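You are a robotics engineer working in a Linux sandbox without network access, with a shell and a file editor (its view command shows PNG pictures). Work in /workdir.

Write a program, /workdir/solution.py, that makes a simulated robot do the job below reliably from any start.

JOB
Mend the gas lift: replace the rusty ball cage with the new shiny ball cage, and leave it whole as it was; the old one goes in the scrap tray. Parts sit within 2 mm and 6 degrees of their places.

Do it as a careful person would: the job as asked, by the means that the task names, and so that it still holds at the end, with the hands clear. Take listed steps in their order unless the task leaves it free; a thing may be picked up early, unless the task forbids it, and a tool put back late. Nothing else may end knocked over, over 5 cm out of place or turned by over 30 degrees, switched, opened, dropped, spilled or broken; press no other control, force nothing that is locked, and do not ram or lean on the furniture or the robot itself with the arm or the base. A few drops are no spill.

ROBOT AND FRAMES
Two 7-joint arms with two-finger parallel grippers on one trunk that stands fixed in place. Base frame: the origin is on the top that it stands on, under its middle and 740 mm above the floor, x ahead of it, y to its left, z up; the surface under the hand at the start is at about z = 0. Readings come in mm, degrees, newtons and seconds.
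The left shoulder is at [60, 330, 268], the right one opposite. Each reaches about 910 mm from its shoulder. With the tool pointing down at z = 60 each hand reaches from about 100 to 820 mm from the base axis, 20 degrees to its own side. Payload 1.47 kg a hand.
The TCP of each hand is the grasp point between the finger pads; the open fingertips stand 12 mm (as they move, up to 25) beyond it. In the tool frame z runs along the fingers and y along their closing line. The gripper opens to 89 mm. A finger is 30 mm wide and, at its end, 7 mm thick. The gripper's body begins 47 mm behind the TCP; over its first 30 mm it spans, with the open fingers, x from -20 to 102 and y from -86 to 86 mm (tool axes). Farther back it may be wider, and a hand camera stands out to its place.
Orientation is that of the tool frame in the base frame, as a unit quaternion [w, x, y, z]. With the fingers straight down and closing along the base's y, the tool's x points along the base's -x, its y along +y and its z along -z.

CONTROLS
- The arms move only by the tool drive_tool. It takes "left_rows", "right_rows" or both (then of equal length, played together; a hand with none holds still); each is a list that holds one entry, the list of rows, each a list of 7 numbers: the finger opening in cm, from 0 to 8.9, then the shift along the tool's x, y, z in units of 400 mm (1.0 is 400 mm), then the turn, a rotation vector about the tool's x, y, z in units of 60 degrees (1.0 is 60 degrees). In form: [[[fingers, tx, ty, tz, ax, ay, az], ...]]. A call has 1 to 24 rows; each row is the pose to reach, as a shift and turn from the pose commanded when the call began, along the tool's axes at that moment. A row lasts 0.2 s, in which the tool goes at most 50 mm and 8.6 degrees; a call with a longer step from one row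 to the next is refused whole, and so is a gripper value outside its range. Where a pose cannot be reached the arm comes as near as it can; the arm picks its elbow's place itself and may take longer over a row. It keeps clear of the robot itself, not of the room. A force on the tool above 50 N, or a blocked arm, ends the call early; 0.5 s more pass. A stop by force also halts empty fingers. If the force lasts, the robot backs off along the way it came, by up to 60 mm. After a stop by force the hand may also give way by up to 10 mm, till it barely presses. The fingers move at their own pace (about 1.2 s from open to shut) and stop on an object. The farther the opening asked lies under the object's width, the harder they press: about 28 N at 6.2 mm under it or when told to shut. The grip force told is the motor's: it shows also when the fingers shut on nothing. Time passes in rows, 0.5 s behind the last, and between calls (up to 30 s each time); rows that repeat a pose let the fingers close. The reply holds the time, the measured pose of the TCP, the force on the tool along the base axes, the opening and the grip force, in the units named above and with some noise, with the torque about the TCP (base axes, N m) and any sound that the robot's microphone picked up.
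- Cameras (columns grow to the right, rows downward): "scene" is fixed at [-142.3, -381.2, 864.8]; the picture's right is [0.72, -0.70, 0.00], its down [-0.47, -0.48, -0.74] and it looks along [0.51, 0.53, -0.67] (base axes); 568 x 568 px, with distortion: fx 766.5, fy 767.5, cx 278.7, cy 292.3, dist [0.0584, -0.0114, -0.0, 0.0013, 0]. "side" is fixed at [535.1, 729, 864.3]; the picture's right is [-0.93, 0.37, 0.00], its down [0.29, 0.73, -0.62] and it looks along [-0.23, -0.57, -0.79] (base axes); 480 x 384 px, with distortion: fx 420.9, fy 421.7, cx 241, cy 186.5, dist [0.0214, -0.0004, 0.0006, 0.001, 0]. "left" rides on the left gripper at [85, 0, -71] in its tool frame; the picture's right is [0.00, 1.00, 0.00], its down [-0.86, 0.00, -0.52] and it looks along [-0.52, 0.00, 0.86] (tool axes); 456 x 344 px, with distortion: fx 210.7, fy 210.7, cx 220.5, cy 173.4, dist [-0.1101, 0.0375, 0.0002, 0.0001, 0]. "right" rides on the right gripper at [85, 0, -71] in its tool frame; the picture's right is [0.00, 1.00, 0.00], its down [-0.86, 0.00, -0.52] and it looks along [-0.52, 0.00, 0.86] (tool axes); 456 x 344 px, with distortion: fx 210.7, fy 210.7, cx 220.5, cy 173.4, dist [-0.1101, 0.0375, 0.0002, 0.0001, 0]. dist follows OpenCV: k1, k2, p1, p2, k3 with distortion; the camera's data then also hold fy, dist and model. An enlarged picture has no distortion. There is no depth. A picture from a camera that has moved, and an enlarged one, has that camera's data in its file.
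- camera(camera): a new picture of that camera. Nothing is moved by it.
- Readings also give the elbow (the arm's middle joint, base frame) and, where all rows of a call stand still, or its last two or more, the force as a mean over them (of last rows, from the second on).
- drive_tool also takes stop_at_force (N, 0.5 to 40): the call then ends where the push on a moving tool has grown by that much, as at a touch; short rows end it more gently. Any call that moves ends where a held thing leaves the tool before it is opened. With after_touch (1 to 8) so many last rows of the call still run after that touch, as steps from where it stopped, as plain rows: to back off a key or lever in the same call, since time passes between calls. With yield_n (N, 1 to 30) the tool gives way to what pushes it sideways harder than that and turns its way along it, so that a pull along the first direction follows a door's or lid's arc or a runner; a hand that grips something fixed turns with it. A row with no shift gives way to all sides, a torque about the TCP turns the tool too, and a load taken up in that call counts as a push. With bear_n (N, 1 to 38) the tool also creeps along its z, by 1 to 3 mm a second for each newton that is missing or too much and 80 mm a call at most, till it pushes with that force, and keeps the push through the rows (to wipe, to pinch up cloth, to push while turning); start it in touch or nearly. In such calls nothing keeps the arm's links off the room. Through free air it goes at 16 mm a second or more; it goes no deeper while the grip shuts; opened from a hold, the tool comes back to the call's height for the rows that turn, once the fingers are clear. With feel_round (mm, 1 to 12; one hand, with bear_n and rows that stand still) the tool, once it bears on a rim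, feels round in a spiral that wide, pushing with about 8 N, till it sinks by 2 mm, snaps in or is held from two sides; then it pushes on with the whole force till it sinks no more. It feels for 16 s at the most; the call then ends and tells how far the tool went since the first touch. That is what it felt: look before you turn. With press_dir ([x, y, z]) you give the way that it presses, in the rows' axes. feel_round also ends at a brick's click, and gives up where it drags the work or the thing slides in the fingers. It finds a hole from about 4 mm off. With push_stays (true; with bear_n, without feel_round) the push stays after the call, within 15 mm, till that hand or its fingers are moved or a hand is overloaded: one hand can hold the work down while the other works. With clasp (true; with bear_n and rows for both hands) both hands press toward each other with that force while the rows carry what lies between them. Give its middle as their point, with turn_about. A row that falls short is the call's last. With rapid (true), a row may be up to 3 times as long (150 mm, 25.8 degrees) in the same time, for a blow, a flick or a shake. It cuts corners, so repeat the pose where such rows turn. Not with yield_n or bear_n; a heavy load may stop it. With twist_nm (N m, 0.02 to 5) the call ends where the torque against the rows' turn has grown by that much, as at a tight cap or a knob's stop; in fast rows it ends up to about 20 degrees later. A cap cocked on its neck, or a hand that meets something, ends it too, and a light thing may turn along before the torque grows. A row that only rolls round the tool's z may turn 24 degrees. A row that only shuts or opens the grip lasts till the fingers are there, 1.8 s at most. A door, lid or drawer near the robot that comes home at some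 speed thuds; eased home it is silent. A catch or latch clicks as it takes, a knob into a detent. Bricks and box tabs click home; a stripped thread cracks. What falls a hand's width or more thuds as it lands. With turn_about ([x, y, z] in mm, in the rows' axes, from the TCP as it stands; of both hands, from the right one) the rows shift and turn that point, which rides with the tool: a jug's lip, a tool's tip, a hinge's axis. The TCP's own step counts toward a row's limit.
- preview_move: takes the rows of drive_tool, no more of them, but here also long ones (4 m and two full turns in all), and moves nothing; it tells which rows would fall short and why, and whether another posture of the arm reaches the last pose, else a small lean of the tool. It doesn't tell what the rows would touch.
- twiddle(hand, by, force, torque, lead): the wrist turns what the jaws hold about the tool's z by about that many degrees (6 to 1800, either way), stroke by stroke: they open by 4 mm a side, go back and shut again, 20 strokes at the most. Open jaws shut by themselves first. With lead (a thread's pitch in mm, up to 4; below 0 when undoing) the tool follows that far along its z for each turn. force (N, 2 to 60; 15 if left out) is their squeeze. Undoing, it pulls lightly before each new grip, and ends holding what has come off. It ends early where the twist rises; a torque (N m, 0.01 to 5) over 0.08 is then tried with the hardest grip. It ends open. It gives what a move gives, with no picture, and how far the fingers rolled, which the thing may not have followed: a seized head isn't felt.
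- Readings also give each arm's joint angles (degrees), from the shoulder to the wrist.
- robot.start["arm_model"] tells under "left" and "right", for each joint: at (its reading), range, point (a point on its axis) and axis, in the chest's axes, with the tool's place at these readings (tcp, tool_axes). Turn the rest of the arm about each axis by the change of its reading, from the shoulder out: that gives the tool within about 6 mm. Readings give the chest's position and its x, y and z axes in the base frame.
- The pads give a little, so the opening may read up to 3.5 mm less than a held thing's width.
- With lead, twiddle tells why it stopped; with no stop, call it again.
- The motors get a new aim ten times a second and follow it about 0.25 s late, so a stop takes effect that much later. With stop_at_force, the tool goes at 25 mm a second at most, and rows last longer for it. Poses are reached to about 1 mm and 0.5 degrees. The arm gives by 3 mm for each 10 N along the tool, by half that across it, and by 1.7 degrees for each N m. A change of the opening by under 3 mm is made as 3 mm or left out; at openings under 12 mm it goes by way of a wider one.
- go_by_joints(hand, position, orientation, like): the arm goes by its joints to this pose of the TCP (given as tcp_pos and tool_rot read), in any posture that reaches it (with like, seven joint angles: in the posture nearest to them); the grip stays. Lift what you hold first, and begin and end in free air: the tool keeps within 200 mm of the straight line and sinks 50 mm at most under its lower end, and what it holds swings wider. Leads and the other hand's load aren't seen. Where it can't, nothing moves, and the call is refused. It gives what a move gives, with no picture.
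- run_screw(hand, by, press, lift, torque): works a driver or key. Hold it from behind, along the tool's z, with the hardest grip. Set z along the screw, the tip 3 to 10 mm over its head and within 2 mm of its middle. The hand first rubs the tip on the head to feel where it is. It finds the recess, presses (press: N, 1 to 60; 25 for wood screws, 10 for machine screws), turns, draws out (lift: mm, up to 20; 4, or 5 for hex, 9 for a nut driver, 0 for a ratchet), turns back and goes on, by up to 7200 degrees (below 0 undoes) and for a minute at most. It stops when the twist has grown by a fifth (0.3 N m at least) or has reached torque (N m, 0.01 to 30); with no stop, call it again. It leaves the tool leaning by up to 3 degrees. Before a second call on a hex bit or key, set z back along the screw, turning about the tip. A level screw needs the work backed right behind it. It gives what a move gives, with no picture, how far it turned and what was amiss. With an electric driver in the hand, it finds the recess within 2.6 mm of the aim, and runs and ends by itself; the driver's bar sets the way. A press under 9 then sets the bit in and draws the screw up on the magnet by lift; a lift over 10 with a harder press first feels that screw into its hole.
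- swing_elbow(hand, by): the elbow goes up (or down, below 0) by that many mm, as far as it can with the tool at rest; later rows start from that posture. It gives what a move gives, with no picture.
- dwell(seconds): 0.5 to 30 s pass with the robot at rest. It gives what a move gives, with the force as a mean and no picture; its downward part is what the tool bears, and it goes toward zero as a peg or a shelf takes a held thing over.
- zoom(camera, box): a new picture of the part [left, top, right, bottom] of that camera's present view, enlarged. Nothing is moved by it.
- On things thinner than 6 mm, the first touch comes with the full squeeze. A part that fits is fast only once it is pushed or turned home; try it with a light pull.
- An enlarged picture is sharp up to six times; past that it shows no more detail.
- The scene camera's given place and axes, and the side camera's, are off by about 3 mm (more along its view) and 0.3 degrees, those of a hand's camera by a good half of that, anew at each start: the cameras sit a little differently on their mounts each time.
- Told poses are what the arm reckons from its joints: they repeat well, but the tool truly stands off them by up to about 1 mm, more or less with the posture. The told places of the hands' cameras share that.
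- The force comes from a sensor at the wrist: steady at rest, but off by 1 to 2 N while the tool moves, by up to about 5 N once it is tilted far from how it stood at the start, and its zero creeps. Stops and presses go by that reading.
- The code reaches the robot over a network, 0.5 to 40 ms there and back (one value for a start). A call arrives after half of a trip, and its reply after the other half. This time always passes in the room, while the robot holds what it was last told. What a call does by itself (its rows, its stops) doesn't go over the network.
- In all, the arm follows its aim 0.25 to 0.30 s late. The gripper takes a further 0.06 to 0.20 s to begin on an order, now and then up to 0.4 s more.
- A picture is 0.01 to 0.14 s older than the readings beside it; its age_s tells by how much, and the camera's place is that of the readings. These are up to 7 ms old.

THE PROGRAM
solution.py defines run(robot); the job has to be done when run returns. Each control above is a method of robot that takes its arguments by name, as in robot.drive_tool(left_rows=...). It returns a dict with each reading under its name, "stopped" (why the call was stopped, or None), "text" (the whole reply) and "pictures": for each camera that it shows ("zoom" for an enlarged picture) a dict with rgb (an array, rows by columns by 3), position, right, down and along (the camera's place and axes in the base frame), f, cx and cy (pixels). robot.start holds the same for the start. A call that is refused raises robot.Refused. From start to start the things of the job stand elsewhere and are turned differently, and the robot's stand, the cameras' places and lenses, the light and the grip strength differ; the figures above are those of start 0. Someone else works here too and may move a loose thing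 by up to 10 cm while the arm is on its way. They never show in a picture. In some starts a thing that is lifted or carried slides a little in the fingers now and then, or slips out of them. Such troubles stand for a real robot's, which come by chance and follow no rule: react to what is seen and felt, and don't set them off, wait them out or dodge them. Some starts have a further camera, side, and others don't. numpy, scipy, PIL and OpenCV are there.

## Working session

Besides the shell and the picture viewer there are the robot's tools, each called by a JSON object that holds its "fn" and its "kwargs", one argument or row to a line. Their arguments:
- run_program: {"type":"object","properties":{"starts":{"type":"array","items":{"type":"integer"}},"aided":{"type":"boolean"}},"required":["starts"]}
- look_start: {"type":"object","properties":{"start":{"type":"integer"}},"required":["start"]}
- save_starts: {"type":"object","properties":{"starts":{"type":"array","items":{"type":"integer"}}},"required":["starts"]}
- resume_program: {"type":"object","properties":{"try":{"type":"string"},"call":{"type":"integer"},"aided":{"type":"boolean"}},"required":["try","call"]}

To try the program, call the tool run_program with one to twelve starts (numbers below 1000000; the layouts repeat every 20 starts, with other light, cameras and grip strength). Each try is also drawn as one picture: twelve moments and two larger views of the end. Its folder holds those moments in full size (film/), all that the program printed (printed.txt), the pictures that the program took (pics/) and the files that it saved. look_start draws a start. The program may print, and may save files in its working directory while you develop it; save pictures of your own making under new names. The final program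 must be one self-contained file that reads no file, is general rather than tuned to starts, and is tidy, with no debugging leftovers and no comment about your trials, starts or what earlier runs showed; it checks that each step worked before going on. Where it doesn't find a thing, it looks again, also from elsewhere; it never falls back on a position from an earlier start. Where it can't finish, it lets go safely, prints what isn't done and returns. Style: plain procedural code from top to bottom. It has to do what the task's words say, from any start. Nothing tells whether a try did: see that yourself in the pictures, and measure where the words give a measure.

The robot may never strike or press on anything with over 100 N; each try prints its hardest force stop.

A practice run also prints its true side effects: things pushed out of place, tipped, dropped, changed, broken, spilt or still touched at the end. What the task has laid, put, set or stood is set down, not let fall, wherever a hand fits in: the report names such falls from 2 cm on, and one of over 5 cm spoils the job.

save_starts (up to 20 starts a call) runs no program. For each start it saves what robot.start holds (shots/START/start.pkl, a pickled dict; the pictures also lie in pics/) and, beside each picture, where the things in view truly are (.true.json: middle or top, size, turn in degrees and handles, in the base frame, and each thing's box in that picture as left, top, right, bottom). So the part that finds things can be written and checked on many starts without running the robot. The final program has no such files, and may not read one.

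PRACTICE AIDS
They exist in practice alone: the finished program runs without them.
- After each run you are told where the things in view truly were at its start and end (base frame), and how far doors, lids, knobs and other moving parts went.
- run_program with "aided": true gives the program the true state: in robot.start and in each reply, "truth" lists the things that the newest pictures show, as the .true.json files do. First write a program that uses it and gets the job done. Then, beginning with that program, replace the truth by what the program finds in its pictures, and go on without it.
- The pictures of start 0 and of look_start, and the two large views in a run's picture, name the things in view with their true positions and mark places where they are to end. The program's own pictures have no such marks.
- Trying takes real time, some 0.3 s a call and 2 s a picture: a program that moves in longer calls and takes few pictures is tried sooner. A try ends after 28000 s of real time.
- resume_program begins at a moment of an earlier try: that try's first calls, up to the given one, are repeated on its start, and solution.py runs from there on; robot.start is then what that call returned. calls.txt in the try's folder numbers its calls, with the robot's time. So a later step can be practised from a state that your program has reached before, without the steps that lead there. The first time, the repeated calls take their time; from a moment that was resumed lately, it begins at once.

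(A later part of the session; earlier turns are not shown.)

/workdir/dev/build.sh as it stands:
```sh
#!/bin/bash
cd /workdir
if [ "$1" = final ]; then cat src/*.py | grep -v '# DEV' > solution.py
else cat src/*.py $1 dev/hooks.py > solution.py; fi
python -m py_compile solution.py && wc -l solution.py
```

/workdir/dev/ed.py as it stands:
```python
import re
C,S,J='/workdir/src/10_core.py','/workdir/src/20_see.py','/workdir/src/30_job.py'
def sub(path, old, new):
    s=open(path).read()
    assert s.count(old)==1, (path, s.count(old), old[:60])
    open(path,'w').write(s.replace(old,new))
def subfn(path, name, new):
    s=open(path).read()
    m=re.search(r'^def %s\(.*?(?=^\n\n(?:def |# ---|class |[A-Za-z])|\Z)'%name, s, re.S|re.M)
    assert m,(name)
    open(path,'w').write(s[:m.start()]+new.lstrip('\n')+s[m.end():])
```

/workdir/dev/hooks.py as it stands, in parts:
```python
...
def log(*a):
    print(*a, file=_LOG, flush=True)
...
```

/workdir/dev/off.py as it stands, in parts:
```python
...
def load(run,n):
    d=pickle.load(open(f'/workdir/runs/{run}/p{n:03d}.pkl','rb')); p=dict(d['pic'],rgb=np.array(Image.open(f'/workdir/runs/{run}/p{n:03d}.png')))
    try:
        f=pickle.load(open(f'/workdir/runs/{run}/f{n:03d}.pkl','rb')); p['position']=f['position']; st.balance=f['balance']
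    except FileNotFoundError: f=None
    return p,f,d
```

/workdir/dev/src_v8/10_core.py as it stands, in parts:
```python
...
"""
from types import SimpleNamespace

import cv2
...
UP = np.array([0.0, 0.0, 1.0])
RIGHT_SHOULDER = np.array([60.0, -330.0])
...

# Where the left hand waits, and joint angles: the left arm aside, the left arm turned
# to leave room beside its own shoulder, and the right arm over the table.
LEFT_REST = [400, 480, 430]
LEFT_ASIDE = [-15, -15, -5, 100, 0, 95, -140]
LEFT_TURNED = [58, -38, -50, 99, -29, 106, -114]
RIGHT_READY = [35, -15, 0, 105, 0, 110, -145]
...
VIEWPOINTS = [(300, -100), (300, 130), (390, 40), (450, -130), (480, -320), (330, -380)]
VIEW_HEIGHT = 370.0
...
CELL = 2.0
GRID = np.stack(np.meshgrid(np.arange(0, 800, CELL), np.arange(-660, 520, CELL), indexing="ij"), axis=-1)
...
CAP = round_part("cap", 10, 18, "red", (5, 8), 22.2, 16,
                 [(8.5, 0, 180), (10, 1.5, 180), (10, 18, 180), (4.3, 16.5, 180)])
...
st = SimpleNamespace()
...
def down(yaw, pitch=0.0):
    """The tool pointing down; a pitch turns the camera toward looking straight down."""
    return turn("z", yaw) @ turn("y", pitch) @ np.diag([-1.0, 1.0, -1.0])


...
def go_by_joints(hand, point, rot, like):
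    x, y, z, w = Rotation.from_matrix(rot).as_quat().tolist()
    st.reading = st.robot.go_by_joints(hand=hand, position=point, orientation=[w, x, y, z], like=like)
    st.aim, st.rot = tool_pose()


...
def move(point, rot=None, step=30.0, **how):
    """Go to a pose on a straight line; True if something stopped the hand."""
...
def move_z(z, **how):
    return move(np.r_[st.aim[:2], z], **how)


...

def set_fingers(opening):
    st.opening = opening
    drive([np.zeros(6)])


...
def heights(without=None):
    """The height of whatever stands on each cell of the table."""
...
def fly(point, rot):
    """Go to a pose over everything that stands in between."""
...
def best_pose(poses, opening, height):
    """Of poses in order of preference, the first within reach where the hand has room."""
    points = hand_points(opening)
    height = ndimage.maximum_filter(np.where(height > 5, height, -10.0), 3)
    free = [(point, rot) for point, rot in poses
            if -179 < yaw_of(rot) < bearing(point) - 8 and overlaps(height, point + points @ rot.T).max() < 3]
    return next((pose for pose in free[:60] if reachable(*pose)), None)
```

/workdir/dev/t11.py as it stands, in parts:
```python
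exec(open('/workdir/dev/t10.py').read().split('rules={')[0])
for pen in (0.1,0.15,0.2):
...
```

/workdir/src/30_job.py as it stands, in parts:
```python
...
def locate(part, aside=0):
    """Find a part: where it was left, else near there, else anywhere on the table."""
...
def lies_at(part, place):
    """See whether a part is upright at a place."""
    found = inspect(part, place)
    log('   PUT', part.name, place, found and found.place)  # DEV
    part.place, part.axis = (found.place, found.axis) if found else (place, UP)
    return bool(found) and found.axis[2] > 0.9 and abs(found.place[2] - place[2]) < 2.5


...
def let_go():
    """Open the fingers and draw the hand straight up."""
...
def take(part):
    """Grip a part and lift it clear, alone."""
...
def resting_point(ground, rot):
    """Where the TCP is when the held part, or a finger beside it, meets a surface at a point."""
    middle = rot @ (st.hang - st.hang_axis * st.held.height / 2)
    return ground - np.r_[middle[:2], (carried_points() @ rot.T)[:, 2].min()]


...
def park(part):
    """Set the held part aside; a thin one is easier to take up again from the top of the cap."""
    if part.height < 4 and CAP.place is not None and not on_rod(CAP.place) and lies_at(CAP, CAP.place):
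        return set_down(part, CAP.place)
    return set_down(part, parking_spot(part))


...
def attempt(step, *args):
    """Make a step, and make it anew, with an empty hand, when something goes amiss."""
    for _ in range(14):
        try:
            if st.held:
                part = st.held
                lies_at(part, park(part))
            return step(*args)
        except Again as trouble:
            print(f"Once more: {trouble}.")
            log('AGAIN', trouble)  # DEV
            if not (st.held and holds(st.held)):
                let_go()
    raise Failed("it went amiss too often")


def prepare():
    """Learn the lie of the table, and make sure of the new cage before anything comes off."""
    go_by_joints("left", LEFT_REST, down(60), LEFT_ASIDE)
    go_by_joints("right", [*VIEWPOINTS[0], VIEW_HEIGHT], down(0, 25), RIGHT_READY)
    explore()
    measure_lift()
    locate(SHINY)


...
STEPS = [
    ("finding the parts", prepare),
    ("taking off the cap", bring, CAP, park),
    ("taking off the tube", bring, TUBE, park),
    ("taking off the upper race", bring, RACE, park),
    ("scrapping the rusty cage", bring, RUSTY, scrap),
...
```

{"fn": "run_program", "kwargs": {
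  "starts": [253,207,270,271,272,273,274,275,276,277,278,279],
  "aided": true
}}

```text
start 253: the program ran to its end; ended at 295 s after 263 calls; force stops 0; side effects: none; picture: runs/056_start253/film.png
truly, at the start (base frame, mm): shiny ball cage middle [305.0, -30.0, 25.0], turned -90.0 degrees; lift tube middle [375.0, 100.0, 107.0], turned -90.0 degrees; end washer middle [375.0, 100.0, 171.0], turned -90.0 degrees; retaining cap middle [375.0, 100.0, 183.0], turned -90.0 degrees; scrap tray top [240.0, -183.0, 4.0], turned -87.0 degrees; leaflet middle [621.0, 59.0, 133.0], turned -95.0 degrees; scrap tray middle [240.0, -183.0, 13.0], turned -87.0 degrees
truly, at the end (base frame, mm): shiny ball cage middle [375.0, 100.0, 160.0], turned -88.0 degrees; lift tube middle [375.0, 100.0, 107.0], turned -89.0 degrees; end washer middle [375.0, 100.0, 171.0], turned -89.0 degrees; retaining cap middle [375.0, 100.0, 183.0], turned -88.0 degrees; rusty ball cage middle [242.0, -185.0, 7.0], turned -90.0 degrees; scrap tray top [240.0, -183.0, 4.0], turned -87.0 degrees; scrap tray middle [240.0, -183.0, 13.0], turned -87.0 degrees
Done.

start 207: the program ran to its end; ended at 294 s after 277 calls; force stops 0; side effects: none; picture: runs/056_start207/film.png
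truly, at the start (base frame, mm): shiny ball cage middle [305.0, -80.0, 25.0], turned -90.0 degrees; lift tube middle [375.0, 50.0, 107.0], turned -90.0 degrees; end washer middle [375.0, 50.0, 171.0], turned -90.0 degrees; retaining cap middle [375.0, 50.0, 183.0], turned -90.0 degrees; scrap tray top [426.0, -129.0, 4.0], turned -122.0 degrees; scrap tray middle [426.0, -129.0, 13.0], turned -122.0 degrees
truly, at the end (base frame, mm): shiny ball cage middle [375.0, 50.0, 160.0], turned -86.0 degrees; lift tube middle [375.0, 50.0, 107.0], turned -87.0 degrees; end washer middle [375.0, 50.0, 171.0], turned -87.0 degrees; retaining cap middle [375.0, 50.0, 183.0], turned -89.0 degrees; rusty ball cage middle [430.0, -131.0, 7.0], turned -90.0 degrees; scrap tray top [426.0, -129.0, 4.0], turned -122.0 degrees; scrap tray middle [426.0, -129.0, 13.0], turned -122.0 degrees
Done.

start 270: the program ran to its end; ended at 314 s after 279 calls; force stops 0; side effects: none; picture: runs/056_start270/film.png
truly, at the start (base frame, mm): shiny ball cage middle [205.0, 70.0, 25.0], turned -90.0 degrees; lift tube middle [275.0, 200.0, 107.0], turned -90.0 degrees; end washer middle [275.0, 200.0, 171.0], turned -90.0 degrees; retaining cap middle [275.0, 200.0, 183.0], turned -90.0 degrees; scrap tray top [175.0, -66.0, 4.0], turned -118.0 degrees; leaflet middle [535.0, 210.0, 133.0], turned -81.0 degrees
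truly, at the end (base frame, mm): shiny ball cage middle [275.0, 200.0, 160.0], turned -90.0 degrees; lift tube middle [276.0, 200.0, 107.0], turned -89.0 degrees; end washer middle [275.0, 200.0, 171.0], turned -89.0 degrees; retaining cap middle [275.0, 200.0, 183.0], turned -89.0 degrees; rusty ball cage middle [179.0, -69.0, 7.0], turned -87.0 degrees; scrap tray top [175.0, -66.0, 4.0], turned -118.0 degrees; scrap tray middle [175.0, -66.0, 13.0], turned -118.0 degrees
Once more: the rusty cage did not come free.
Done.

start 271: the program ran to its end; ended at 296 s after 265 calls; force stops 0; side effects: none; picture: runs/056_start271/film.png
truly, at the start (base frame, mm): shiny ball cage middle [255.0, -30.0, 25.0], turned -90.0 degrees; lift tube middle [325.0, 100.0, 107.0], turned -90.0 degrees; end washer middle [325.0, 100.0, 171.0], turned -90.0 degrees; retaining cap middle [325.0, 100.0, 183.0], turned -90.0 degrees; scrap tray top [300.0, -143.0, 4.0], turned -94.0 degrees; leaflet middle [610.0, 30.0, 133.0], turned -93.0 degrees; scrap tray middle [300.0, -143.0, 13.0], turned -94.0 degrees
truly, at the end (base frame, mm): shiny ball cage middle [325.0, 100.0, 160.0], turned -88.0 degrees; lift tube middle [324.0, 100.0, 107.0], turned -87.0 degrees; end washer middle [325.0, 100.0, 171.0], turned -87.0 degrees; retaining cap middle [325.0, 100.0, 183.0], turned -89.0 degrees; rusty ball cage middle [304.0, -143.0, 7.0], turned -83.0 degrees; scrap tray top [300.0, -143.0, 4.0], turned -94.0 degrees; scrap tray middle [300.0, -143.0, 13.0], turned -94.0 degrees; leaflet middle [610.0, 30.0, 133.0], turned -93.0 degrees
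Done.

start 272: the program ran to its end; ended at 286 s after 266 calls; force stops 0; side effects: none; picture: runs/056_start272/film.png
truly, at the start (base frame, mm): shiny ball cage middle [305.0, -30.0, 25.0], turned -90.0 degrees; lift tube middle [375.0, 100.0, 107.0], turned -90.0 degrees; end washer middle [375.0, 100.0, 171.0], turned -90.0 degrees; retaining cap middle [375.0, 100.0, 183.0], turned -90.0 degrees; scrap tray top [300.0, -146.0, 4.0], turned -60.0 degrees; leaflet middle [626.0, 118.0, 133.0], turned -79.0 degrees; scrap tray middle [300.0, -146.0, 13.0], turned -60.0 degrees
truly, at the end (base frame, mm): shiny ball cage middle [375.0, 100.0, 160.0], turned -81.0 degrees; lift tube middle [375.0, 100.0, 107.0], turned -89.0 degrees; end washer middle [375.0, 100.0, 171.0], turned -89.0 degrees; retaining cap middle [375.0, 100.0, 183.0], turned -89.0 degrees; rusty ball cage middle [299.0, -145.0, 7.0], turned -89.0 degrees; scrap tray top [300.0, -146.0, 4.0], turned -60.0 degrees; scrap tray middle [300.0, -146.0, 13.0], turned -60.0 degrees
Done.

start 273: the program ran to its end; ended at 640 s after 745 calls; force stops 0; side effects: none; picture: runs/056_start273/film.png
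truly, at the start (base frame, mm): shiny ball cage middle [305.0, -30.0, 25.0], turned -90.0 degrees; lift tube middle [375.0, 100.0, 107.0], turned -90.0 degrees; end washer middle [375.0, 100.0, 171.0], turned -90.0 degrees; retaining cap middle [375.0, 100.0, 183.0], turned -90.0 degrees; scrap tray top [240.0, -183.0, 4.0], turned -87.0 degrees; leaflet middle [621.0, 59.0, 133.0], turned -95.0 degrees; scrap tray middle [240.0, -183.0, 13.0], turned -87.0 degrees
truly, at the end (base frame, mm): shiny ball cage middle [375.0, 100.0, 160.0], turned -92.0 degrees; lift tube middle [375.0, 100.0, 107.0], turned -87.0 degrees; end washer middle [375.0, 100.0, 171.0], turned -126.0 degrees; retaining cap middle [375.0, 100.0, 183.0], turned -166.0 degrees; rusty ball cage middle [241.0, -183.0, 7.0], turned -82.0 degrees; scrap tray top [240.0, -182.0, 4.0], turned -87.0 degrees; scrap tray middle [240.0, -182.0, 13.0], turned -87.0 degrees
Once more: the washer had shifted on the tube.
Once more: the cap slipped out of the fingers.
Once more: the cap lay in a tight place.
Once more: the cap has to be stood up first.
Once more: the cap has to be stood up first.
Once more: the cap has to be stood up first.
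Once more: the cap has to be stood up first.
Once more: the cap has to be stood up first.
Once more: the hand was held up on its way.
Once more: the hand was held up on its way.
Once more: the cap has to be stood up first.
Done.

start 274: the program ran to its end; ended at 293 s after 271 calls; force stops 0; side effects: none; picture: runs/056_start274/film.png
truly, at the start (base frame, mm): shiny ball cage middle [305.0, -80.0, 25.0], turned -90.0 degrees; lift tube middle [375.0, 50.0, 107.0], turned -90.0 degrees; end washer middle [375.0, 50.0, 171.0], turned -90.0 degrees; retaining cap middle [375.0, 50.0, 183.0], turned -90.0 degrees; scrap tray top [322.0, -239.0, 4.0], turned -116.0 degrees; leaflet middle [642.0, 130.0, 133.0], turned -100.0 degrees
truly, at the end (base frame, mm): shiny ball cage middle [374.0, 50.0, 160.0], turned -90.0 degrees; lift tube middle [375.0, 50.0, 107.0], turned -88.0 degrees; end washer middle [375.0, 50.0, 171.0], turned -88.0 degrees; retaining cap middle [375.0, 50.0, 183.0], turned -89.0 degrees; rusty ball cage middle [327.0, -241.0, 7.0], turned -90.0 degrees; scrap tray top [322.0, -239.0, 4.0], turned -116.0 degrees; scrap tray middle [322.0, -239.0, 13.0], turned -116.0 degrees
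Done.

start 275: the program ran to its end; ended at 318 s after 279 calls; force stops 0; side effects: none; picture: runs/056_start275/film.png
truly, at the start (base frame, mm): shiny ball cage middle [105.0, 70.0, 25.0], turned -90.0 degrees; lift tube middle [175.0, 200.0, 107.0], turned -90.0 degrees; end washer middle [175.0, 200.0, 171.0], turned -90.0 degrees; retaining cap middle [175.0, 200.0, 183.0], turned -90.0 degrees; scrap tray top [137.0, -79.0, 4.0], turned -80.0 degrees; leaflet middle [435.0, 214.0, 133.0], turned -83.0 degrees
truly, at the end (base frame, mm): shiny ball cage middle [175.0, 200.0, 160.0], turned -88.0 degrees; lift tube middle [175.0, 200.0, 107.0], turned -90.0 degrees; end washer middle [175.0, 200.0, 171.0], turned -90.0 degrees; retaining cap middle [175.0, 200.0, 183.0], turned -85.0 degrees; rusty ball cage middle [141.0, -81.0, 7.0], turned -88.0 degrees; scrap tray top [137.0, -79.0, 4.0], turned -80.0 degrees; scrap tray middle [137.0, -79.0, 13.0], turned -80.0 degrees; sticky notes middle [465.0, -250.0, 5.0], turned -98.0 degrees; leaflet middle [435.0, 214.0, 133.0], turned -83.0 degrees
Once more: the rusty cage did not come free.
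Done.

start 276: the program ran to its end; ended at 300 s after 273 calls; force stops 0; side effects: none; picture: runs/056_start276/film.png
truly, at the start (base frame, mm): shiny ball cage middle [255.0, 20.0, 25.0], turned -90.0 degrees; lift tube middle [325.0, 150.0, 107.0], turned -90.0 degrees; end washer middle [325.0, 150.0, 171.0], turned -90.0 degrees; retaining cap middle [325.0, 150.0, 183.0], turned -90.0 degrees; scrap tray top [307.0, -127.0, 4.0], turned -119.0 degrees; leaflet middle [589.0, 111.0, 133.0], turned -101.0 degrees
truly, at the end (base frame, mm): shiny ball cage middle [325.0, 150.0, 160.0], turned -86.0 degrees; lift tube middle [325.0, 150.0, 107.0], turned -89.0 degrees; end washer middle [325.0, 150.0, 171.0], turned -89.0 degrees; retaining cap middle [325.0, 150.0, 183.0], turned -89.0 degrees; rusty ball cage middle [310.0, -130.0, 7.0], turned -88.0 degrees; scrap tray top [307.0, -127.0, 4.0], turned -119.0 degrees; scrap tray middle [307.0, -127.0, 13.0], turned -119.0 degrees
Done.

start 277: the program ran to its end; ended at 315 s after 298 calls; force stops 0; side effects: none; picture: runs/056_start277/film.png
truly, at the start (base frame, mm): shiny ball cage middle [305.0, -130.0, 25.0], turned -90.0 degrees; lift tube middle [375.0, 0.0, 107.0], turned -90.0 degrees; end washer middle [375.0, 0.0, 171.0], turned -90.0 degrees; retaining cap middle [375.0, 0.0, 183.0], turned -90.0 degrees; scrap tray top [273.0, -277.0, 4.0], turned -89.0 degrees; leaflet middle [582.0, 122.0, 133.0], turned -93.0 degrees
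truly, at the end (base frame, mm): shiny ball cage middle [375.0, 0.0, 160.0], turned -89.0 degrees; lift tube middle [375.0, 0.0, 107.0], turned -90.0 degrees; end washer middle [375.0, 0.0, 171.0], turned -90.0 degrees; retaining cap middle [375.0, 0.0, 183.0], turned -89.0 degrees; rusty ball cage middle [273.0, -277.0, 7.0], turned 62.0 degrees; scrap tray top [273.0, -277.0, 4.0], turned -89.0 degrees; scrap tray middle [273.0, -277.0, 13.0], turned -89.0 degrees
Once more: the rusty cage slipped out of the fingers.
Done.

start 278: the program ran to its end; ended at 403 s after 359 calls; force stops 0; side effects: none; picture: runs/056_start278/film.png
truly, at the start (base frame, mm): shiny ball cage middle [255.0, -80.0, 25.0], turned -90.0 degrees; lift tube middle [325.0, 50.0, 107.0], turned -90.0 degrees; end washer middle [325.0, 50.0, 171.0], turned -90.0 degrees; retaining cap middle [325.0, 50.0, 183.0], turned -90.0 degrees; scrap tray top [426.0, -216.0, 4.0], turned -117.0 degrees; leaflet middle [481.0, 162.0, 133.0], turned -89.0 degrees; scrap tray middle [426.0, -216.0, 13.0], turned -117.0 degrees
truly, at the end (base frame, mm): shiny ball cage middle [325.0, 50.0, 160.0], turned -90.0 degrees; lift tube middle [325.0, 50.0, 107.0], turned -89.0 degrees; end washer middle [325.0, 50.0, 171.0], turned -89.0 degrees; retaining cap middle [325.0, 50.0, 183.0], turned -89.0 degrees; rusty ball cage middle [431.0, -218.0, 7.0], turned -90.0 degrees; scrap tray top [427.0, -216.0, 4.0], turned -117.0 degrees; scrap tray middle [427.0, -216.0, 13.0], turned -117.0 degrees; leaflet middle [481.0, 162.0, 133.0], turned -89.0 degrees
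Once more: the washer had shifted on the tube.
Done.

start 279: the program ran to its end; ended at 405 s after 357 calls; force stops 0; side effects: none; picture: runs/056_start279/film.png
truly, at the start (base frame, mm): shiny ball cage middle [205.0, 70.0, 25.0], turned -90.0 degrees; lift tube middle [275.0, 200.0, 107.0], turned -90.0 degrees; end washer middle [275.0, 200.0, 171.0], turned -90.0 degrees; retaining cap middle [275.0, 200.0, 183.0], turned -90.0 degrees; scrap tray top [266.0, -63.0, 4.0], turned -99.0 degrees; leaflet middle [508.0, 150.0, 133.0], turned -88.0 degrees; scrap tray middle [266.0, -63.0, 13.0], turned -99.0 degrees
truly, at the end (base frame, mm): shiny ball cage middle [275.0, 200.0, 160.0], turned -89.0 degrees; lift tube middle [275.0, 201.0, 107.0], turned -87.0 degrees; end washer middle [275.0, 200.0, 171.0], turned -97.0 degrees; retaining cap middle [275.0, 200.0, 183.0], turned -89.0 degrees; rusty ball cage middle [271.0, -65.0, 7.0], turned -85.0 degrees; scrap tray top [266.0, -63.0, 4.0], turned -99.0 degrees; scrap tray middle [266.0, -63.0, 13.0], turned -99.0 degrees; leaflet middle [508.0, 150.0, 133.0], turned -88.0 degrees
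Once more: the washer had shifted on the tube.
Done.
```

```bash
cd /workdir; L=runs/056_start273/log.txt; n=$(grep -n -m1 "AGAIN the cap slipped" $L | cut -d: -f1); tail -n +$n $L | grep -E "AGAIN|PUT|DRAG|hang|mouth|grip>set_fingers.*/[12][0-9]\.|let_go>set_fingers" | sed -E 's/attempt>//; s/J=\[.*//; s/F=\[[^]]*\]//; s/ +/ /g' | cut -c1-150 | head -64; grep -B2 "AGAIN the hand was held" $L | cut -c1-330
```

```text
AGAIN the cap slipped out of the fingers
#329 [347.4] let_go>set_fingers>drive r p=[449.3, 29.7, 167.1] ypr=[-7.5 0. 0.1] g=10.0/0.1 
 mouth cap 435.0 433.5 1.0 seen 0.84
 mouth cap 426.0 430.0 0.99 seen 0.36
 mouth cap 490.0 483.5 1.01 seen 0.89
 mouth cap 236.0 237.0 0.99 seen 0.45
 mouth cap 736.0 733.5 1.0 seen 0.02
 mouth cap 262.5 217.5 1.2 seen 0.98
 mouth cap 721.0 311.5 2.31 seen 0.02
 mouth cap 315.0 319.5 0.98 seen 0.02
 mouth cap 529.0 443.5 1.19 seen 0.02
 mouth cap 228.0 226.0 1.0 seen 0.48
 mouth cap 222.0 220.0 1.0 seen 0.55
#363 [395.8] mount>bring>take>grip>drag_clear>lower>move_z>drive r p=[509.9, 36.7, 47.2] ypr=[-110.8 14.6 14. ] g=0.0/17.4 
 DRAG cap [501.02 28.47 8.73] [-1. 0.09 0. ] from [509.87 36.72 46.04] to [480.2 40.2 42.1] z [ 0.31 0.14 -0.94]
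AGAIN the cap lay in a tight place
#366 [403.1] let_go>set_fingers>drive r p=[480.2, 38.8, 71.5] ypr=[-110.8 14.6 14. ] g=10.0/0.1 
 mouth cap 268.0 274.0 0.97 seen 0.05
 mouth cap 109.5 329.0 0.33 seen 0.86
 mouth cap 105.0 318.0 0.33 seen 0.84
#386 [426.5] mount>bring>take>grip>set_fingers>drive r p=[487.1, 28.0, 30.1] ypr=[ 15.3 -30.2 -0.1] g=19.7/20.5 
 hang cap [11.71 0.39 28.45] -> [ 9.97 -0.27 28.44] axis [0.49 0. 0.87]
AGAIN the cap has to be stood up first
 hang cap [ 9.97 -0.27 28.44] -> [12.06 0.67 27.9 ] axis [0.5 0. 0.87]
#397 [441.3] park>set_down>lower>move_z>drive r p=[239.3, 78.6, 27.0] ypr=[-90.1 55.1 -0.3] g=19.7/21.0 
#398 [442.4] park>set_down>let_go>set_fingers>drive r p=[239.4, 78.6, 26.9] ypr=[-90.1 55.1 -0.3] g=30.0/0.0 
 mouth cap 381.0 360.5 1.05 seen 0.07
 mouth cap 236.0 233.5 1.01 seen 0.56
 mouth cap 206.0 207.0 0.99 seen 0.55
 PUT cap [240. 100. 17.3] [238.2 106.69 8.89]
 mouth cap 221.0 218.0 1.01 seen 0.55
#421 [461.8] mount>bring>take>grip>set_fingers>drive r p=[237.9, 97.5, 25.4] ypr=[-91.3 0. 0. ] g=19.7/20.6 
 hang cap [ 9. -0.15 16.43] -> [ 7.99 0.56 16.37] axis [ 1. -0.01 -0.01]
AGAIN the cap has to be stood up first
 hang cap [ 7.99 0.56 16.37] -> [ 8.36 0.13 16.61] axis [ 1. -0.01 -0.02]
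#438 [470.4] park>set_down>lower>move_z>drive r p=[229.7, 70.4, 25.7] ypr=[-90. -1. 0.] g=19.7/21.1 
#439 [471.3] park>set_down>let_go>set_fingers>drive r p=[229.7, 70.4, 25.6] ypr=[-90. -1. 0.] g=29.7/0.1 
 mouth cap 388.5 377.5 1.03 seen 0.05
 mouth cap 203.5 202.0 1.0 seen 0.56
 PUT cap [230. 70. 17.3] [229.97 78.85 8.95]
 mouth cap 213.5 212.0 1.0 seen 0.55
#458 [488.1] mount>bring>take>grip>set_fingers>drive r p=[230.6, 70.3, 25.4] ypr=[-90.2 0.1 0.1] g=19.7/21.0 
 hang cap [ 8.41 -0.38 16.33] -> [ 7.74 0.41 16.55] axis [ 1. -0. -0.01]
AGAIN the cap has to be stood up first
 hang cap [ 7.74 0.41 16.55] -> [ 8.06 0.7 16.74] axis [ 1. -0. -0.01]
#506 [497.1] park>set_down>lower>move_z>drive r p=[199.4, 91.6, 25.6] ypr=[-90.1 -0.4 0.2] g=19.7/21.0 
#507 [498.2] park>set_down>let_go>set_fingers>drive r p=[199.4, 91.6, 25.5] ypr=[-90.1 -0.4 0.2] g=29.7/0.0 
 mouth cap 367.5 368.5 0.99 seen 0.05
 mouth cap 192.0 188.0 1.02 seen 0.56
 PUT cap [200. 90. 17.3] [199.83 99.76 8.83]
 mouth cap 214.0 214.0 1.0 seen 0.55
#526 [514.7] mount>bring>take>grip>set_fingers>drive r p=[200.3, 91.0, 25.4] ypr=[-90.4 -0.1 -0.1] g=19.7/21.3 
 hang cap [ 8.88 -0.44 16.32] -> [ 8.3 0.35 16.52] axis [ 1. -0. -0.01]
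AGAIN the cap has to be stood up first
 hang cap [ 8.3 0.35 16.52] -> [ 8.43 0.49 16.54] axis [ 1. -0. -0.01]
#574 [523.6] park>set_down>lower>move_z>drive r p=[200.1, 60.4, 25.5] ypr=[-89.8 -0.6 -0. ] g=19.7/20.6 
#575 [524.5] park>set_down>let_go>set_fingers>drive r p=[200.1, 60.4, 25.4] ypr=[-89.8 -0.6 -0. ] g=29.7/0.0 
 mouth cap 341.5 340.0 1.0 seen 0.05
 mouth cap 223.0 222.5 1.0 seen 0.56
 PUT cap [200. 60. 17.3] [200.83 69.08 9.08]
 mouth cap 216.0 216.0 1.0 seen 0.55
#594 [541.2] mount>bring>take>grip>set_fingers>drive r p=[200.7, 60.1, 25.3] ypr=[-89.8 -0.2 -0.1] g=19.7/20.9 
 hang cap [ 8.87 0.49 16.31] -> [ 8.69 0.08 16.74] axis [ 1. -0. -0.01]
AGAIN the cap has to be stood up first
#665 [562.0] attempt>mount>bring>take>grip>set_fingers>drive r p=[189.7, 39.3, 81.1] ypr=[-90.5  -0.1  -0.1] F=[0.3, -0.5, -0.5] g=35.6/0.1 J=[164 -70 -85 138 -72  79  31]
#666 [563.1] attempt>mount>bring>take>grip>fly>drive r p=[191.4, 37.0, 72.5] ypr=[-90.6 -13.6  -0. ] F=[0.4, -0.4, -0.2] g=35.6/0.1 J=[175 -66 -90 127 -64  88  29]
AGAIN the hand was held up on its way
--
#674 [568.0] attempt>mount>bring>take>grip>set_fingers>drive r p=[190.1, 40.7, 82.0] ypr=[-90.6  -0.2  -0.1] F=[-0.1, -0.3, 0.2] g=35.6/0.1 J=[164 -69 -85 137 -72  78  31]
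#675 [569.1] attempt>mount>bring>take>grip>fly>drive r p=[190.5, 38.5, 73.0] ypr=[-90.7 -13.7  -0. ] F=[0.3, -0.3, -0.2] g=35.6/0.1 J=[176 -65 -90 127 -63  87  29]
AGAIN the hand was held up on its way
```

```bash
cd /workdir; L=runs/056_start273/log.txt; awk '/^#(41[0-9]|45[0-7]|52[0-5]|59[0-3]|67[6-9]|68[0-9]|69[0-9]) /' $L | sed -E 's/attempt>//; s/F=\[[^]]*\]//; s/ +/ /g' | cut -c1-210 | awk '!/pic p/' | head -42; grep -c preview $L; tail -n 200 $L | grep -E "PUT|hang" | cut -c1-120
```

```text
#411 preview right hand would fall short: row 1, 2 (row 1: joint 1 at its end (1 is at the shoulder); short by 112.0 mm and 29.0 degrees; another posture of the arm reaches the last pose)
#413 [454.3] mount>bring>locate>inspect>hover>fly>drive r p=[237.6, 106.8, 81.0] ypr=[-90.8 0.1 -0.1] g=35.9/0.0 J=[175 -57 -96 122 -64 69 21]
#415 preview right hand would fall short: row 1, 2 (row 1: joint 1 at its end (1 is at the shoulder); short by 112.0 mm and 29.0 degrees; another posture of the arm reaches the last pose)
#417 [455.7] mount>bring>take>grip>set_fingers>drive r p=[237.7, 106.8, 81.0] ypr=[-90.8 0.1 -0.1] g=35.9/0.1 J=[175 -57 -96 122 -64 69 21]
#418 [456.6] mount>bring>take>grip>fly>drive r p=[237.9, 97.3, 57.2] ypr=[-90.8 0.1 -0.1] g=35.9/0.0 J=[174 -58 -99 124 -67 66 22]
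#419 [458.5] mount>bring>take>grip>lower>move_z>drive r p=[238.2, 97.0, 31.4] ypr=[-90.8 0.1 -0.1] g=35.9/0.1 J=[ 175 -65 -100 124 -73 68 24]
#450 [480.8] mount>bring>locate>inspect>hover>fly>drive r p=[230.4, 78.9, 81.7] ypr=[-90. 0.1 0.1] g=35.6/0.1 J=[169 -63 -91 128 -69 73 23]
#452 preview right hand would fall short: row 1, 2 (row 1: joint 1 at its end (1 is at the shoulder); short by 83.0 mm and 21.0 degrees; another posture of the arm reaches the last pose)
#454 [482.2] mount>bring>take>grip>set_fingers>drive r p=[230.4, 79.0, 81.7] ypr=[-90. 0.1 0.1] g=35.6/0.1 J=[169 -63 -91 128 -69 73 23]
#455 [483.1] mount>bring>take>grip>fly>drive r p=[230.1, 69.8, 57.5] ypr=[-90.2 0.1 0.1] g=35.6/0.1 J=[168 -63 -94 130 -71 70 24]
#456 [485.1] mount>bring>take>grip>lower>move_z>drive r p=[229.9, 70.3, 31.6] ypr=[-90.2 0.1 0.1] g=35.6/0.2 J=[170 -64 -98 130 -75 68 25]
#457 [487.0] mount>bring>take>grip>lower>move_z>drive r p=[230.7, 70.3, 25.1] ypr=[-90. 0.1 0.1] g=35.6/0.1 J=[170 -65 -99 130 -75 67 26]
#520 preview right hand would fall short: row 1, 2 (row 1: joint 1 at its end (1 is at the shoulder); short by 117.0 mm and 30.0 degrees; another posture of the arm reaches the last pose)
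#522 [509.0] mount>bring>take>grip>set_fingers>drive r p=[200.2, 99.5, 80.7] ypr=[-90.4 -0.1 -0.1] g=35.6/0.1 J=[175 -68 -90 125 -72 78 29]
#523 [510.0] mount>bring>take>grip>fly>drive r p=[200.2, 90.6, 57.2] ypr=[-90.4 -0.1 -0.1] g=35.6/0.1 J=[174 -69 -93 128 -74 75 30]
#524 [511.9] mount>bring>take>grip>lower>move_z>drive r p=[200.0, 90.7, 31.3] ypr=[-90.4 -0.1 -0.1] g=35.6/0.0 J=[175 -72 -96 128 -78 74 31]
#525 [513.6] mount>bring>take>grip>lower>move_z>drive r p=[200.3, 91.0, 25.4] ypr=[-90.4 -0.1 -0.1] g=35.6/0.0 J=[175 -74 -96 128 -80 76 31]
#590 [535.3] mount>bring>take>grip>set_fingers>drive r p=[200.8, 69.3, 81.4] ypr=[-90.3 -0.2 -0.1] g=35.6/0.0 J=[169 -70 -87 131 -73 80 30]
#591 [536.2] mount>bring>take>grip>fly>drive r p=[200.9, 59.7, 57.5] ypr=[-90.3 -0.2 -0.1] g=35.6/0.0 J=[168 -72 -90 133 -76 78 30]
#592 [538.1] mount>bring>take>grip>lower>move_z>drive r p=[200.7, 60.0, 31.6] ypr=[-90.3 -0.2 -0.1] g=35.6/0.1 J=[169 -73 -94 134 -80 75 31]
#593 [540.0] mount>bring>take>grip>lower>move_z>drive r p=[200.7, 60.1, 25.4] ypr=[-90.3 -0.2 -0.1] g=35.6/0.1 J=[169 -73 -95 134 -80 75 31]
#676 [570.1] let_go>set_fingers>drive r p=[190.7, 38.5, 73.0] ypr=[-90.8 -13.7 0. ] g=45.6/0.2 J=[176 -65 -90 127 -63 87 29]
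#677 [571.4] let_go>move_z>drive r p=[190.5, 37.6, 113.6] ypr=[-90.7 -13.7 -0. ] g=45.6/0.0 J=[174 -63 -85 125 -59 91 28]
#678 preview right hand would fall short: row 1, 2 (row 1: joint 1 at its end (1 is at the shoulder); short by 64.0 mm and 12.0 degrees; another posture of the arm reaches the last pose)
#680 [572.5] mount>bring>locate>inspect>hover>fly>drive r p=[189.8, 39.5, 81.6] ypr=[-90.6 0.3 -0.2] g=35.6/0.1 J=[163 -69 -85 138 -72 77 31]
#683 [573.9] mount>bring>take>grip>set_fingers>drive r p=[189.9, 39.5, 81.6] ypr=[-90.6 0.3 -0.2] g=35.6/0.0 J=[163 -69 -85 138 -72 78 31]
#684 [576.9] mount>bring>take>grip>fly>drive r p=[189.4, 35.1, 61.8] ypr=[-90.4 -29.7 -0.2] g=35.6/0.1 J=[122 33 -52 117 16 72 -30]
#685 [578.8] mount>bring>take>grip>lower>move_z>drive r p=[190.0, 35.0, 35.7] ypr=[-90.4 -29.7 -0.2] g=35.6/0.1 J=[120 36 -49 118 18 68 -31]
#686 [580.8] mount>bring>take>grip>lower>move_z>drive r p=[189.9, 34.8, 30.3] ypr=[-90.4 -29.7 -0.2] g=35.6/0.0 J=[120 36 -48 118 18 68 -31]
#687 [581.7] mount>bring>take>grip>trim>drive r p=[189.7, 34.7, 29.2] ypr=[-90.4 -29.7 -0.2] g=35.6/0.0 J=[120 36 -48 118 18 68 -31]
#688 [582.6] mount>bring>take>grip>trim>drive r p=[189.8, 34.7, 30.2] ypr=[-90.4 -29.7 -0.2] g=35.6/0.0 J=[120 36 -48 118 18 68 -31]
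#689 [583.9] mount>bring>take>grip>set_fingers>drive r p=[189.8, 34.7, 30.2] ypr=[-90.4 -29.7 -0.2] g=19.7/20.8 J=[120 36 -48 118 18 68 -31]
#690 [585.6] mount>bring>take>move_z>drive r p=[189.8, 35.0, 53.4] ypr=[-90.5 -30. -0. ] g=19.7/21.0 J=[122 34 -51 117 17 71 -30]
#694 [586.9] park>set_down>fly>drive r p=[189.6, 34.6, 56.9] ypr=[-90.5 -30. -0. ] g=19.7/21.1 J=[122 34 -51 117 16 71 -30]
#695 [589.8] park>set_down>fly>drive r p=[239.8, 110.6, 57.2] ypr=[-90.1 55.2 0.2] g=19.7/20.4 J=[ 97 15 -35 146 137 42 -154]
#696 [590.8] park>set_down>fly>drive r p=[239.5, 110.5, 56.2] ypr=[-90. 55.1 0.2] g=19.7/20.8 J=[ 97 15 -35 146 137 42 -154]
#698 [592.5] park>set_down>drive r p=[238.9, 109.7, 38.7] ypr=[-90. 55.1 0.2] g=19.7/21.0 J=[ 96 19 -34 146 139 45 -155]
#699 [593.6] park>set_down>lower>move_z>drive r p=[239.1, 109.8, 31.8] ypr=[-90. 55.1 0.2] g=19.7/20.9 J=[ 96 20 -34 145 140 46 -156]
146
   PUT cap [200.   60.   17.3] [200.83  69.08   9.08]
   hang cap [ 8.87  0.49 16.31] -> [ 8.69  0.08 16.74] axis [ 1.   -0.   -0.01]
   hang cap [ 8.69  0.08 16.74] -> [ 8.52  0.53 16.78] axis [ 1.   -0.   -0.01]
#651 [550.0] attempt>park>set_down>lower>move_z>drive r p=[188.7, 31.4, 25.4] ypr=[-90.3  -0.6   0. ] F=[-0.3, -0.1, -0.
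   PUT cap [190.   30.   17.3] [189.77  40.02   9.02]
   hang cap [15.1  -0.02 15.65] -> [14.04  0.36 14.  ] axis [ 0.86  0.   -0.51]
   hang cap [14.04  0.36 14.  ] -> [14.77  0.79 14.8 ] axis [ 0.86  0.   -0.52]
#700 [595.4] attempt>park>set_down>lower>move_z>drive r p=[239.3, 109.6, 26.9] ypr=[-90.   55.1   0.2] F=[0.0, 0.8, 0.0]
   PUT cap [240.  130.   17.3] [243.82 123.27  16.98]
   hang cap [ 0.29 -0.13  9.15] -> [ 0.52 -0.09  9.33] axis [ 0.02 -0.   -1.  ]
   hang cap [ 0.52 -0.09  9.33] -> [0.36 0.08 9.33] axis [ 0.02 -0.   -1.  ]
#726 [620.6] attempt>mount>bring>thread>slide_on>lower>move_z>drive r p=[379.3, 99.9, 212.1] ypr=[-7.3  0.   0. ] F=[-0.
   PUT cap [378.17  99.91 191.3 ] [378.23  99.68 191.03]
```

```bash
cd /workdir; python - <<'E'
import pickle,glob,re,numpy as np
prev=None
for f in sorted(glob.glob('runs/056_start273/p[0-9]*.pkl'))[60:]:
    r=pickle.load(open(f,'rb'))['last']
    j=np.round(r['right_joint angles']).astype(int)
    if prev is None or np.abs(j-prev).max()>25: print(f[-8:-4],np.round(r['right_tcp_pos']),j,np.round(r['right_elbow']))
    prev=j
# how often does joint 1 pass 140 in all runs, and what is the normal maximum
mx=[]
for d in sorted(glob.glob('runs/0[3-5]*/log.txt')):
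    J=np.array([list(map(int,m.split())) for m in re.findall(r' r p=.*J=\[([^\]]*)\]',open(d).read())] or [[0]*7])
    mx.append((J[:,0].max(),J[:,1].min(),d[5:-8]))
mx.sort(reverse=True); print(len(mx),[(int(a),int(b),c) for a,b,c in mx[:16]]); print(np.percentile([m[0] for m in mx],[50,75,90]))
E
```

```text
p061 [449.  30.  76.] [  22   24   22  113  -13   44 -121] [ 206. -249.  515.]
p065 [450.  30. 108.] [ 33  20  10 112  -4  48   8] [ 179. -241.  526.]
p066 [ 300. -100.  369.] [  28  -11    4  105   15  107 -146] [  54. -329.  566.]
p073 [502.  30. 110.] [  36   26    3  102   -2   52 -134] [ 201. -223.  507.]
p078 [487.  28.  54.] [  74   27  -34  130  -26    0 -124] [ 137. -173.  509.]
p079 [240.  79.  55.] [ 156  -81 -102  158   28  -46 -108] [ 347. -400.  301.]
p080 [241. 100.  77.] [ 175  -48 -101  124  -57   60  -66] [ 288. -297.  456.]
p081 [242. 108.  80.] [175 -58 -97 121 -64  69  21] [ 314. -299.  420.]
p086 [230.  70.  78.] [168 -72 -88 129 -74  80 -57] [ 342. -338.  363.]
p087 [234.  81.  81.] [169 -63 -91 127 -69  73  24] [ 326. -327.  401.]
p091 [200.  90.  77.] [175 -85 -83 127 -82  93 -51] [ 355. -305.  298.]
p092 [204. 102.  81.] [175 -68 -90 125 -72  78  28] [ 336. -300.  376.]
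p096 [200.  60.  77.] [168 -78 -85 133 -78  86 -52] [ 350. -338.  334.]
p097 [204.  71.  82.] [170 -70 -87 130 -73  80  30] [ 340. -329.  369.]
p101 [191.  30.  77.] [163 -78 -83 139 -77  85 -51] [ 348. -365.  334.]
p102 [193.  42.  81.] [164 -70 -85 137 -73  79  31] [ 338. -355.  372.]
p106 [190.  35.  53.] [122  34 -51 117  17  71 -30] [  -6. -146.  492.]
p107 [240. 110.  56.] [  97   15  -35  146  137   42 -154] [  76. -210.  540.]
p108 [240. 130.  77.] [ 109   23  -42  121   22   44 -120] [  45. -178.  523.]
p112 [379. 100. 238.] [ 100   19  -53  100   16   69 -130] [  81. -201.  535.]
p114 [ 245. -182.  153.] [  81  -58  -41  164  -36   70 -103] [  58. -561.  455.]
p116 [300. -99. 370.] [ 114  -32  -60  105   -6  105 -120] [ 156. -433.  530.]
217 [(176, -85, '056_start273'), (176, -98, '048_start183'), (170, -98, '033_start84'), (158, -37, '048_start187'), (156, -44, '030_start65'), (155, -47, '044_start183'), (151, -73, '036_start122'), (132, -99, '038_start137'), (92, -31, '030_start63'), (77, -20, '048_start190'), (77, -23, '043_start191'), (74, -32, '031_start65'), (72, -29, '044_start190'), (71, -35, '034_start92'), (68, -41, '051_start201'), (68, -50, '044_start196')]
[49.  50.  61.8]
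```

```bash
cd /workdir; for f in dev/x[1-7].py; do echo "== $f: $(sed -n 2p $f | cut -c1-140)"; done; cat dev/x5.py | head -40; for r in 048_start183 033_start84 048_start187 030_start65 044_start183 036_start122 038_start137; do echo "$r: $(tail -n1 runs/$r/printed.txt | cut -c1-80) ($(grep -c Once runs/$r/printed.txt))"; done
```

```text
== dev/x1.py: def setup(robot):
== dev/x2.py: def truth_of(name):
== dev/x3.py: # experiment: put the shiny cage in tight places and fetch it again
== dev/x4.py: # experiment: lay the washer off centre on the parked tube and skip the first look at it
== dev/x5.py: # experiment: topple the tube on the table, then recover it and find the washer
== dev/x6.py: # experiment: the program's belief of where loose things are is shifted by up to 10 cm
== dev/x7.py: # experiment: let thin parts fall beside the rod, again and again, and fetch them back

# experiment: topple the tube on the table, then recover it and find the washer
def _topple():
    rng = np.random.default_rng(int(st.robot.start['pictures']['right']['rgb'].sum()))
    locate(TUBE); take(TUBE)
    room = ndimage.distance_transform_edt(heights() == 0) * CELL
    good = (room > 60) & (GRID[..., 0] > 200) & (GRID[..., 0] < st.far - 220) & (GRID[..., 1] < 150) & (norm(GRID - SHOULDER, axis=-1) > 280) & (norm(GRID - st.lift[:2], axis=-1) < 260)
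    spots = GRID[good]
    for _ in range(60):
        g = np.r_[spots[rng.integers(len(spots))], st.table]
        rot = down(rng.uniform(-170, 10), rng.choice([-28, 30]))
        pose = best_pose([(resting_point(g, rot) + 6 * UP, rot)], 60, heights())
        if pose: break
    fly(*pose)
    log('INJECT drop tube', pose[0])
    part, st.held = st.held, None
    set_fingers(70)
    st.held = part
    raise Again('toppled')
_done = []
def _once():
    if not _done:
        _done.append(1); _topple()
STEPS[2:] = [("topple", _once), ("tube", bring, TUBE, park), ("washer", bring, WASHER, park)]
048_start183: Done. (9)
033_start84: Done. (2)
048_start187: Stopped: the rusty cage was not found within reach. Not done: fetch, drop, fetch (7)
030_start65: Stopped: it went amiss too often. Not done: scrapping the rusty cage, seating th (14)
044_start183: Stopped: the hand cannot get at the rusty cage. Not done: fetch, drop, fetch, dr (4)
036_start122: Stopped: the end washer was not found within reach. Not done: seating the end wa (6)
038_start137: Done. (0)
```

```bash
cd /workdir; python - <<'E'
import sys
sys.path.insert(0,'/workdir/dev')
from ed import *
sub(C,'''from types import SimpleNamespace
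''','''from contextlib import suppress
from types import SimpleNamespace
''')
sub(C,'''# Where the left hand waits, and joint angles: the left arm aside, the left arm turned
# to leave room beside its own shoulder, and the right arm over the table.
LEFT_REST = [400, 480, 430]
''','''# Where each hand waits, and joint angles: the left arm aside, the left arm turned
# to leave room beside its own shoulder, and the right arm over the table.
LEFT_REST = [400, 480, 430]
RIGHT_REST = [300, -100, 370]
''')
sub(C,'''def set_fingers(opening):''','''def unwind():
    """Bring the arm back into its usual posture if leaning grips have wound up its shoulder."""
    if st.reading["right_joint angles"][0] > 110 and not move_z(RIGHT_REST[2]):
        move(np.array(RIGHT_REST))
        with suppress(st.robot.Refused):
            go_by_joints("right", RIGHT_REST, down(0, 25), RIGHT_READY)


def set_fingers(opening):''')
sub(J,'''go_by_joints("right", [*VIEWPOINTS[0], VIEW_HEIGHT], down(0, 25), RIGHT_READY)''','''go_by_joints("right", RIGHT_REST, down(0, 25), RIGHT_READY)''')
sub(J,'''                lies_at(part, park(part))
            return step(*args)''','''                lies_at(part, park(part))
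            unwind()
            return step(*args)''')
E
cat > dev/x10.py <<'E'

# experiment: lay the cap on its side or head, and stand it up again
_rng = []
def _topple():
    if not _rng: _rng.append(np.random.default_rng(int(st.robot.start['pictures']['right']['rgb'].sum())))
    rng = _rng[0]
    locate(CAP); take(CAP)
    room = ndimage.distance_transform_edt(heights() == 0) * CELL
    good = (room > 50) & (GRID[..., 0] > 200) & (GRID[..., 0] < st.far - 200) & (GRID[..., 1] < 150) & (norm(GRID - RIGHT_SHOULDER, axis=-1) > 280) & (norm(GRID - st.lift[:2], axis=-1) < 220)
    spots = GRID[good]
    for _ in range(60):
        g = np.r_[spots[rng.integers(len(spots))], st.table]
        rot = down(rng.uniform(-170, 10), 55)
        pose = best_pose([(resting_point(g, rot) + rng.uniform(8, 25) * UP, rot)], 60, heights())
        if pose: break
    fly(*pose)
    log('INJECT drop cap', pose[0])
    part, st.held = st.held, None
    set_fingers(50)
    st.held = part
    let_go()
STEPS[2:] = [("topple", _topple), ("fetch", bring, CAP, park)] * 3
E
dev/build.sh dev/x10.py
```

```text
1342 solution.py
```

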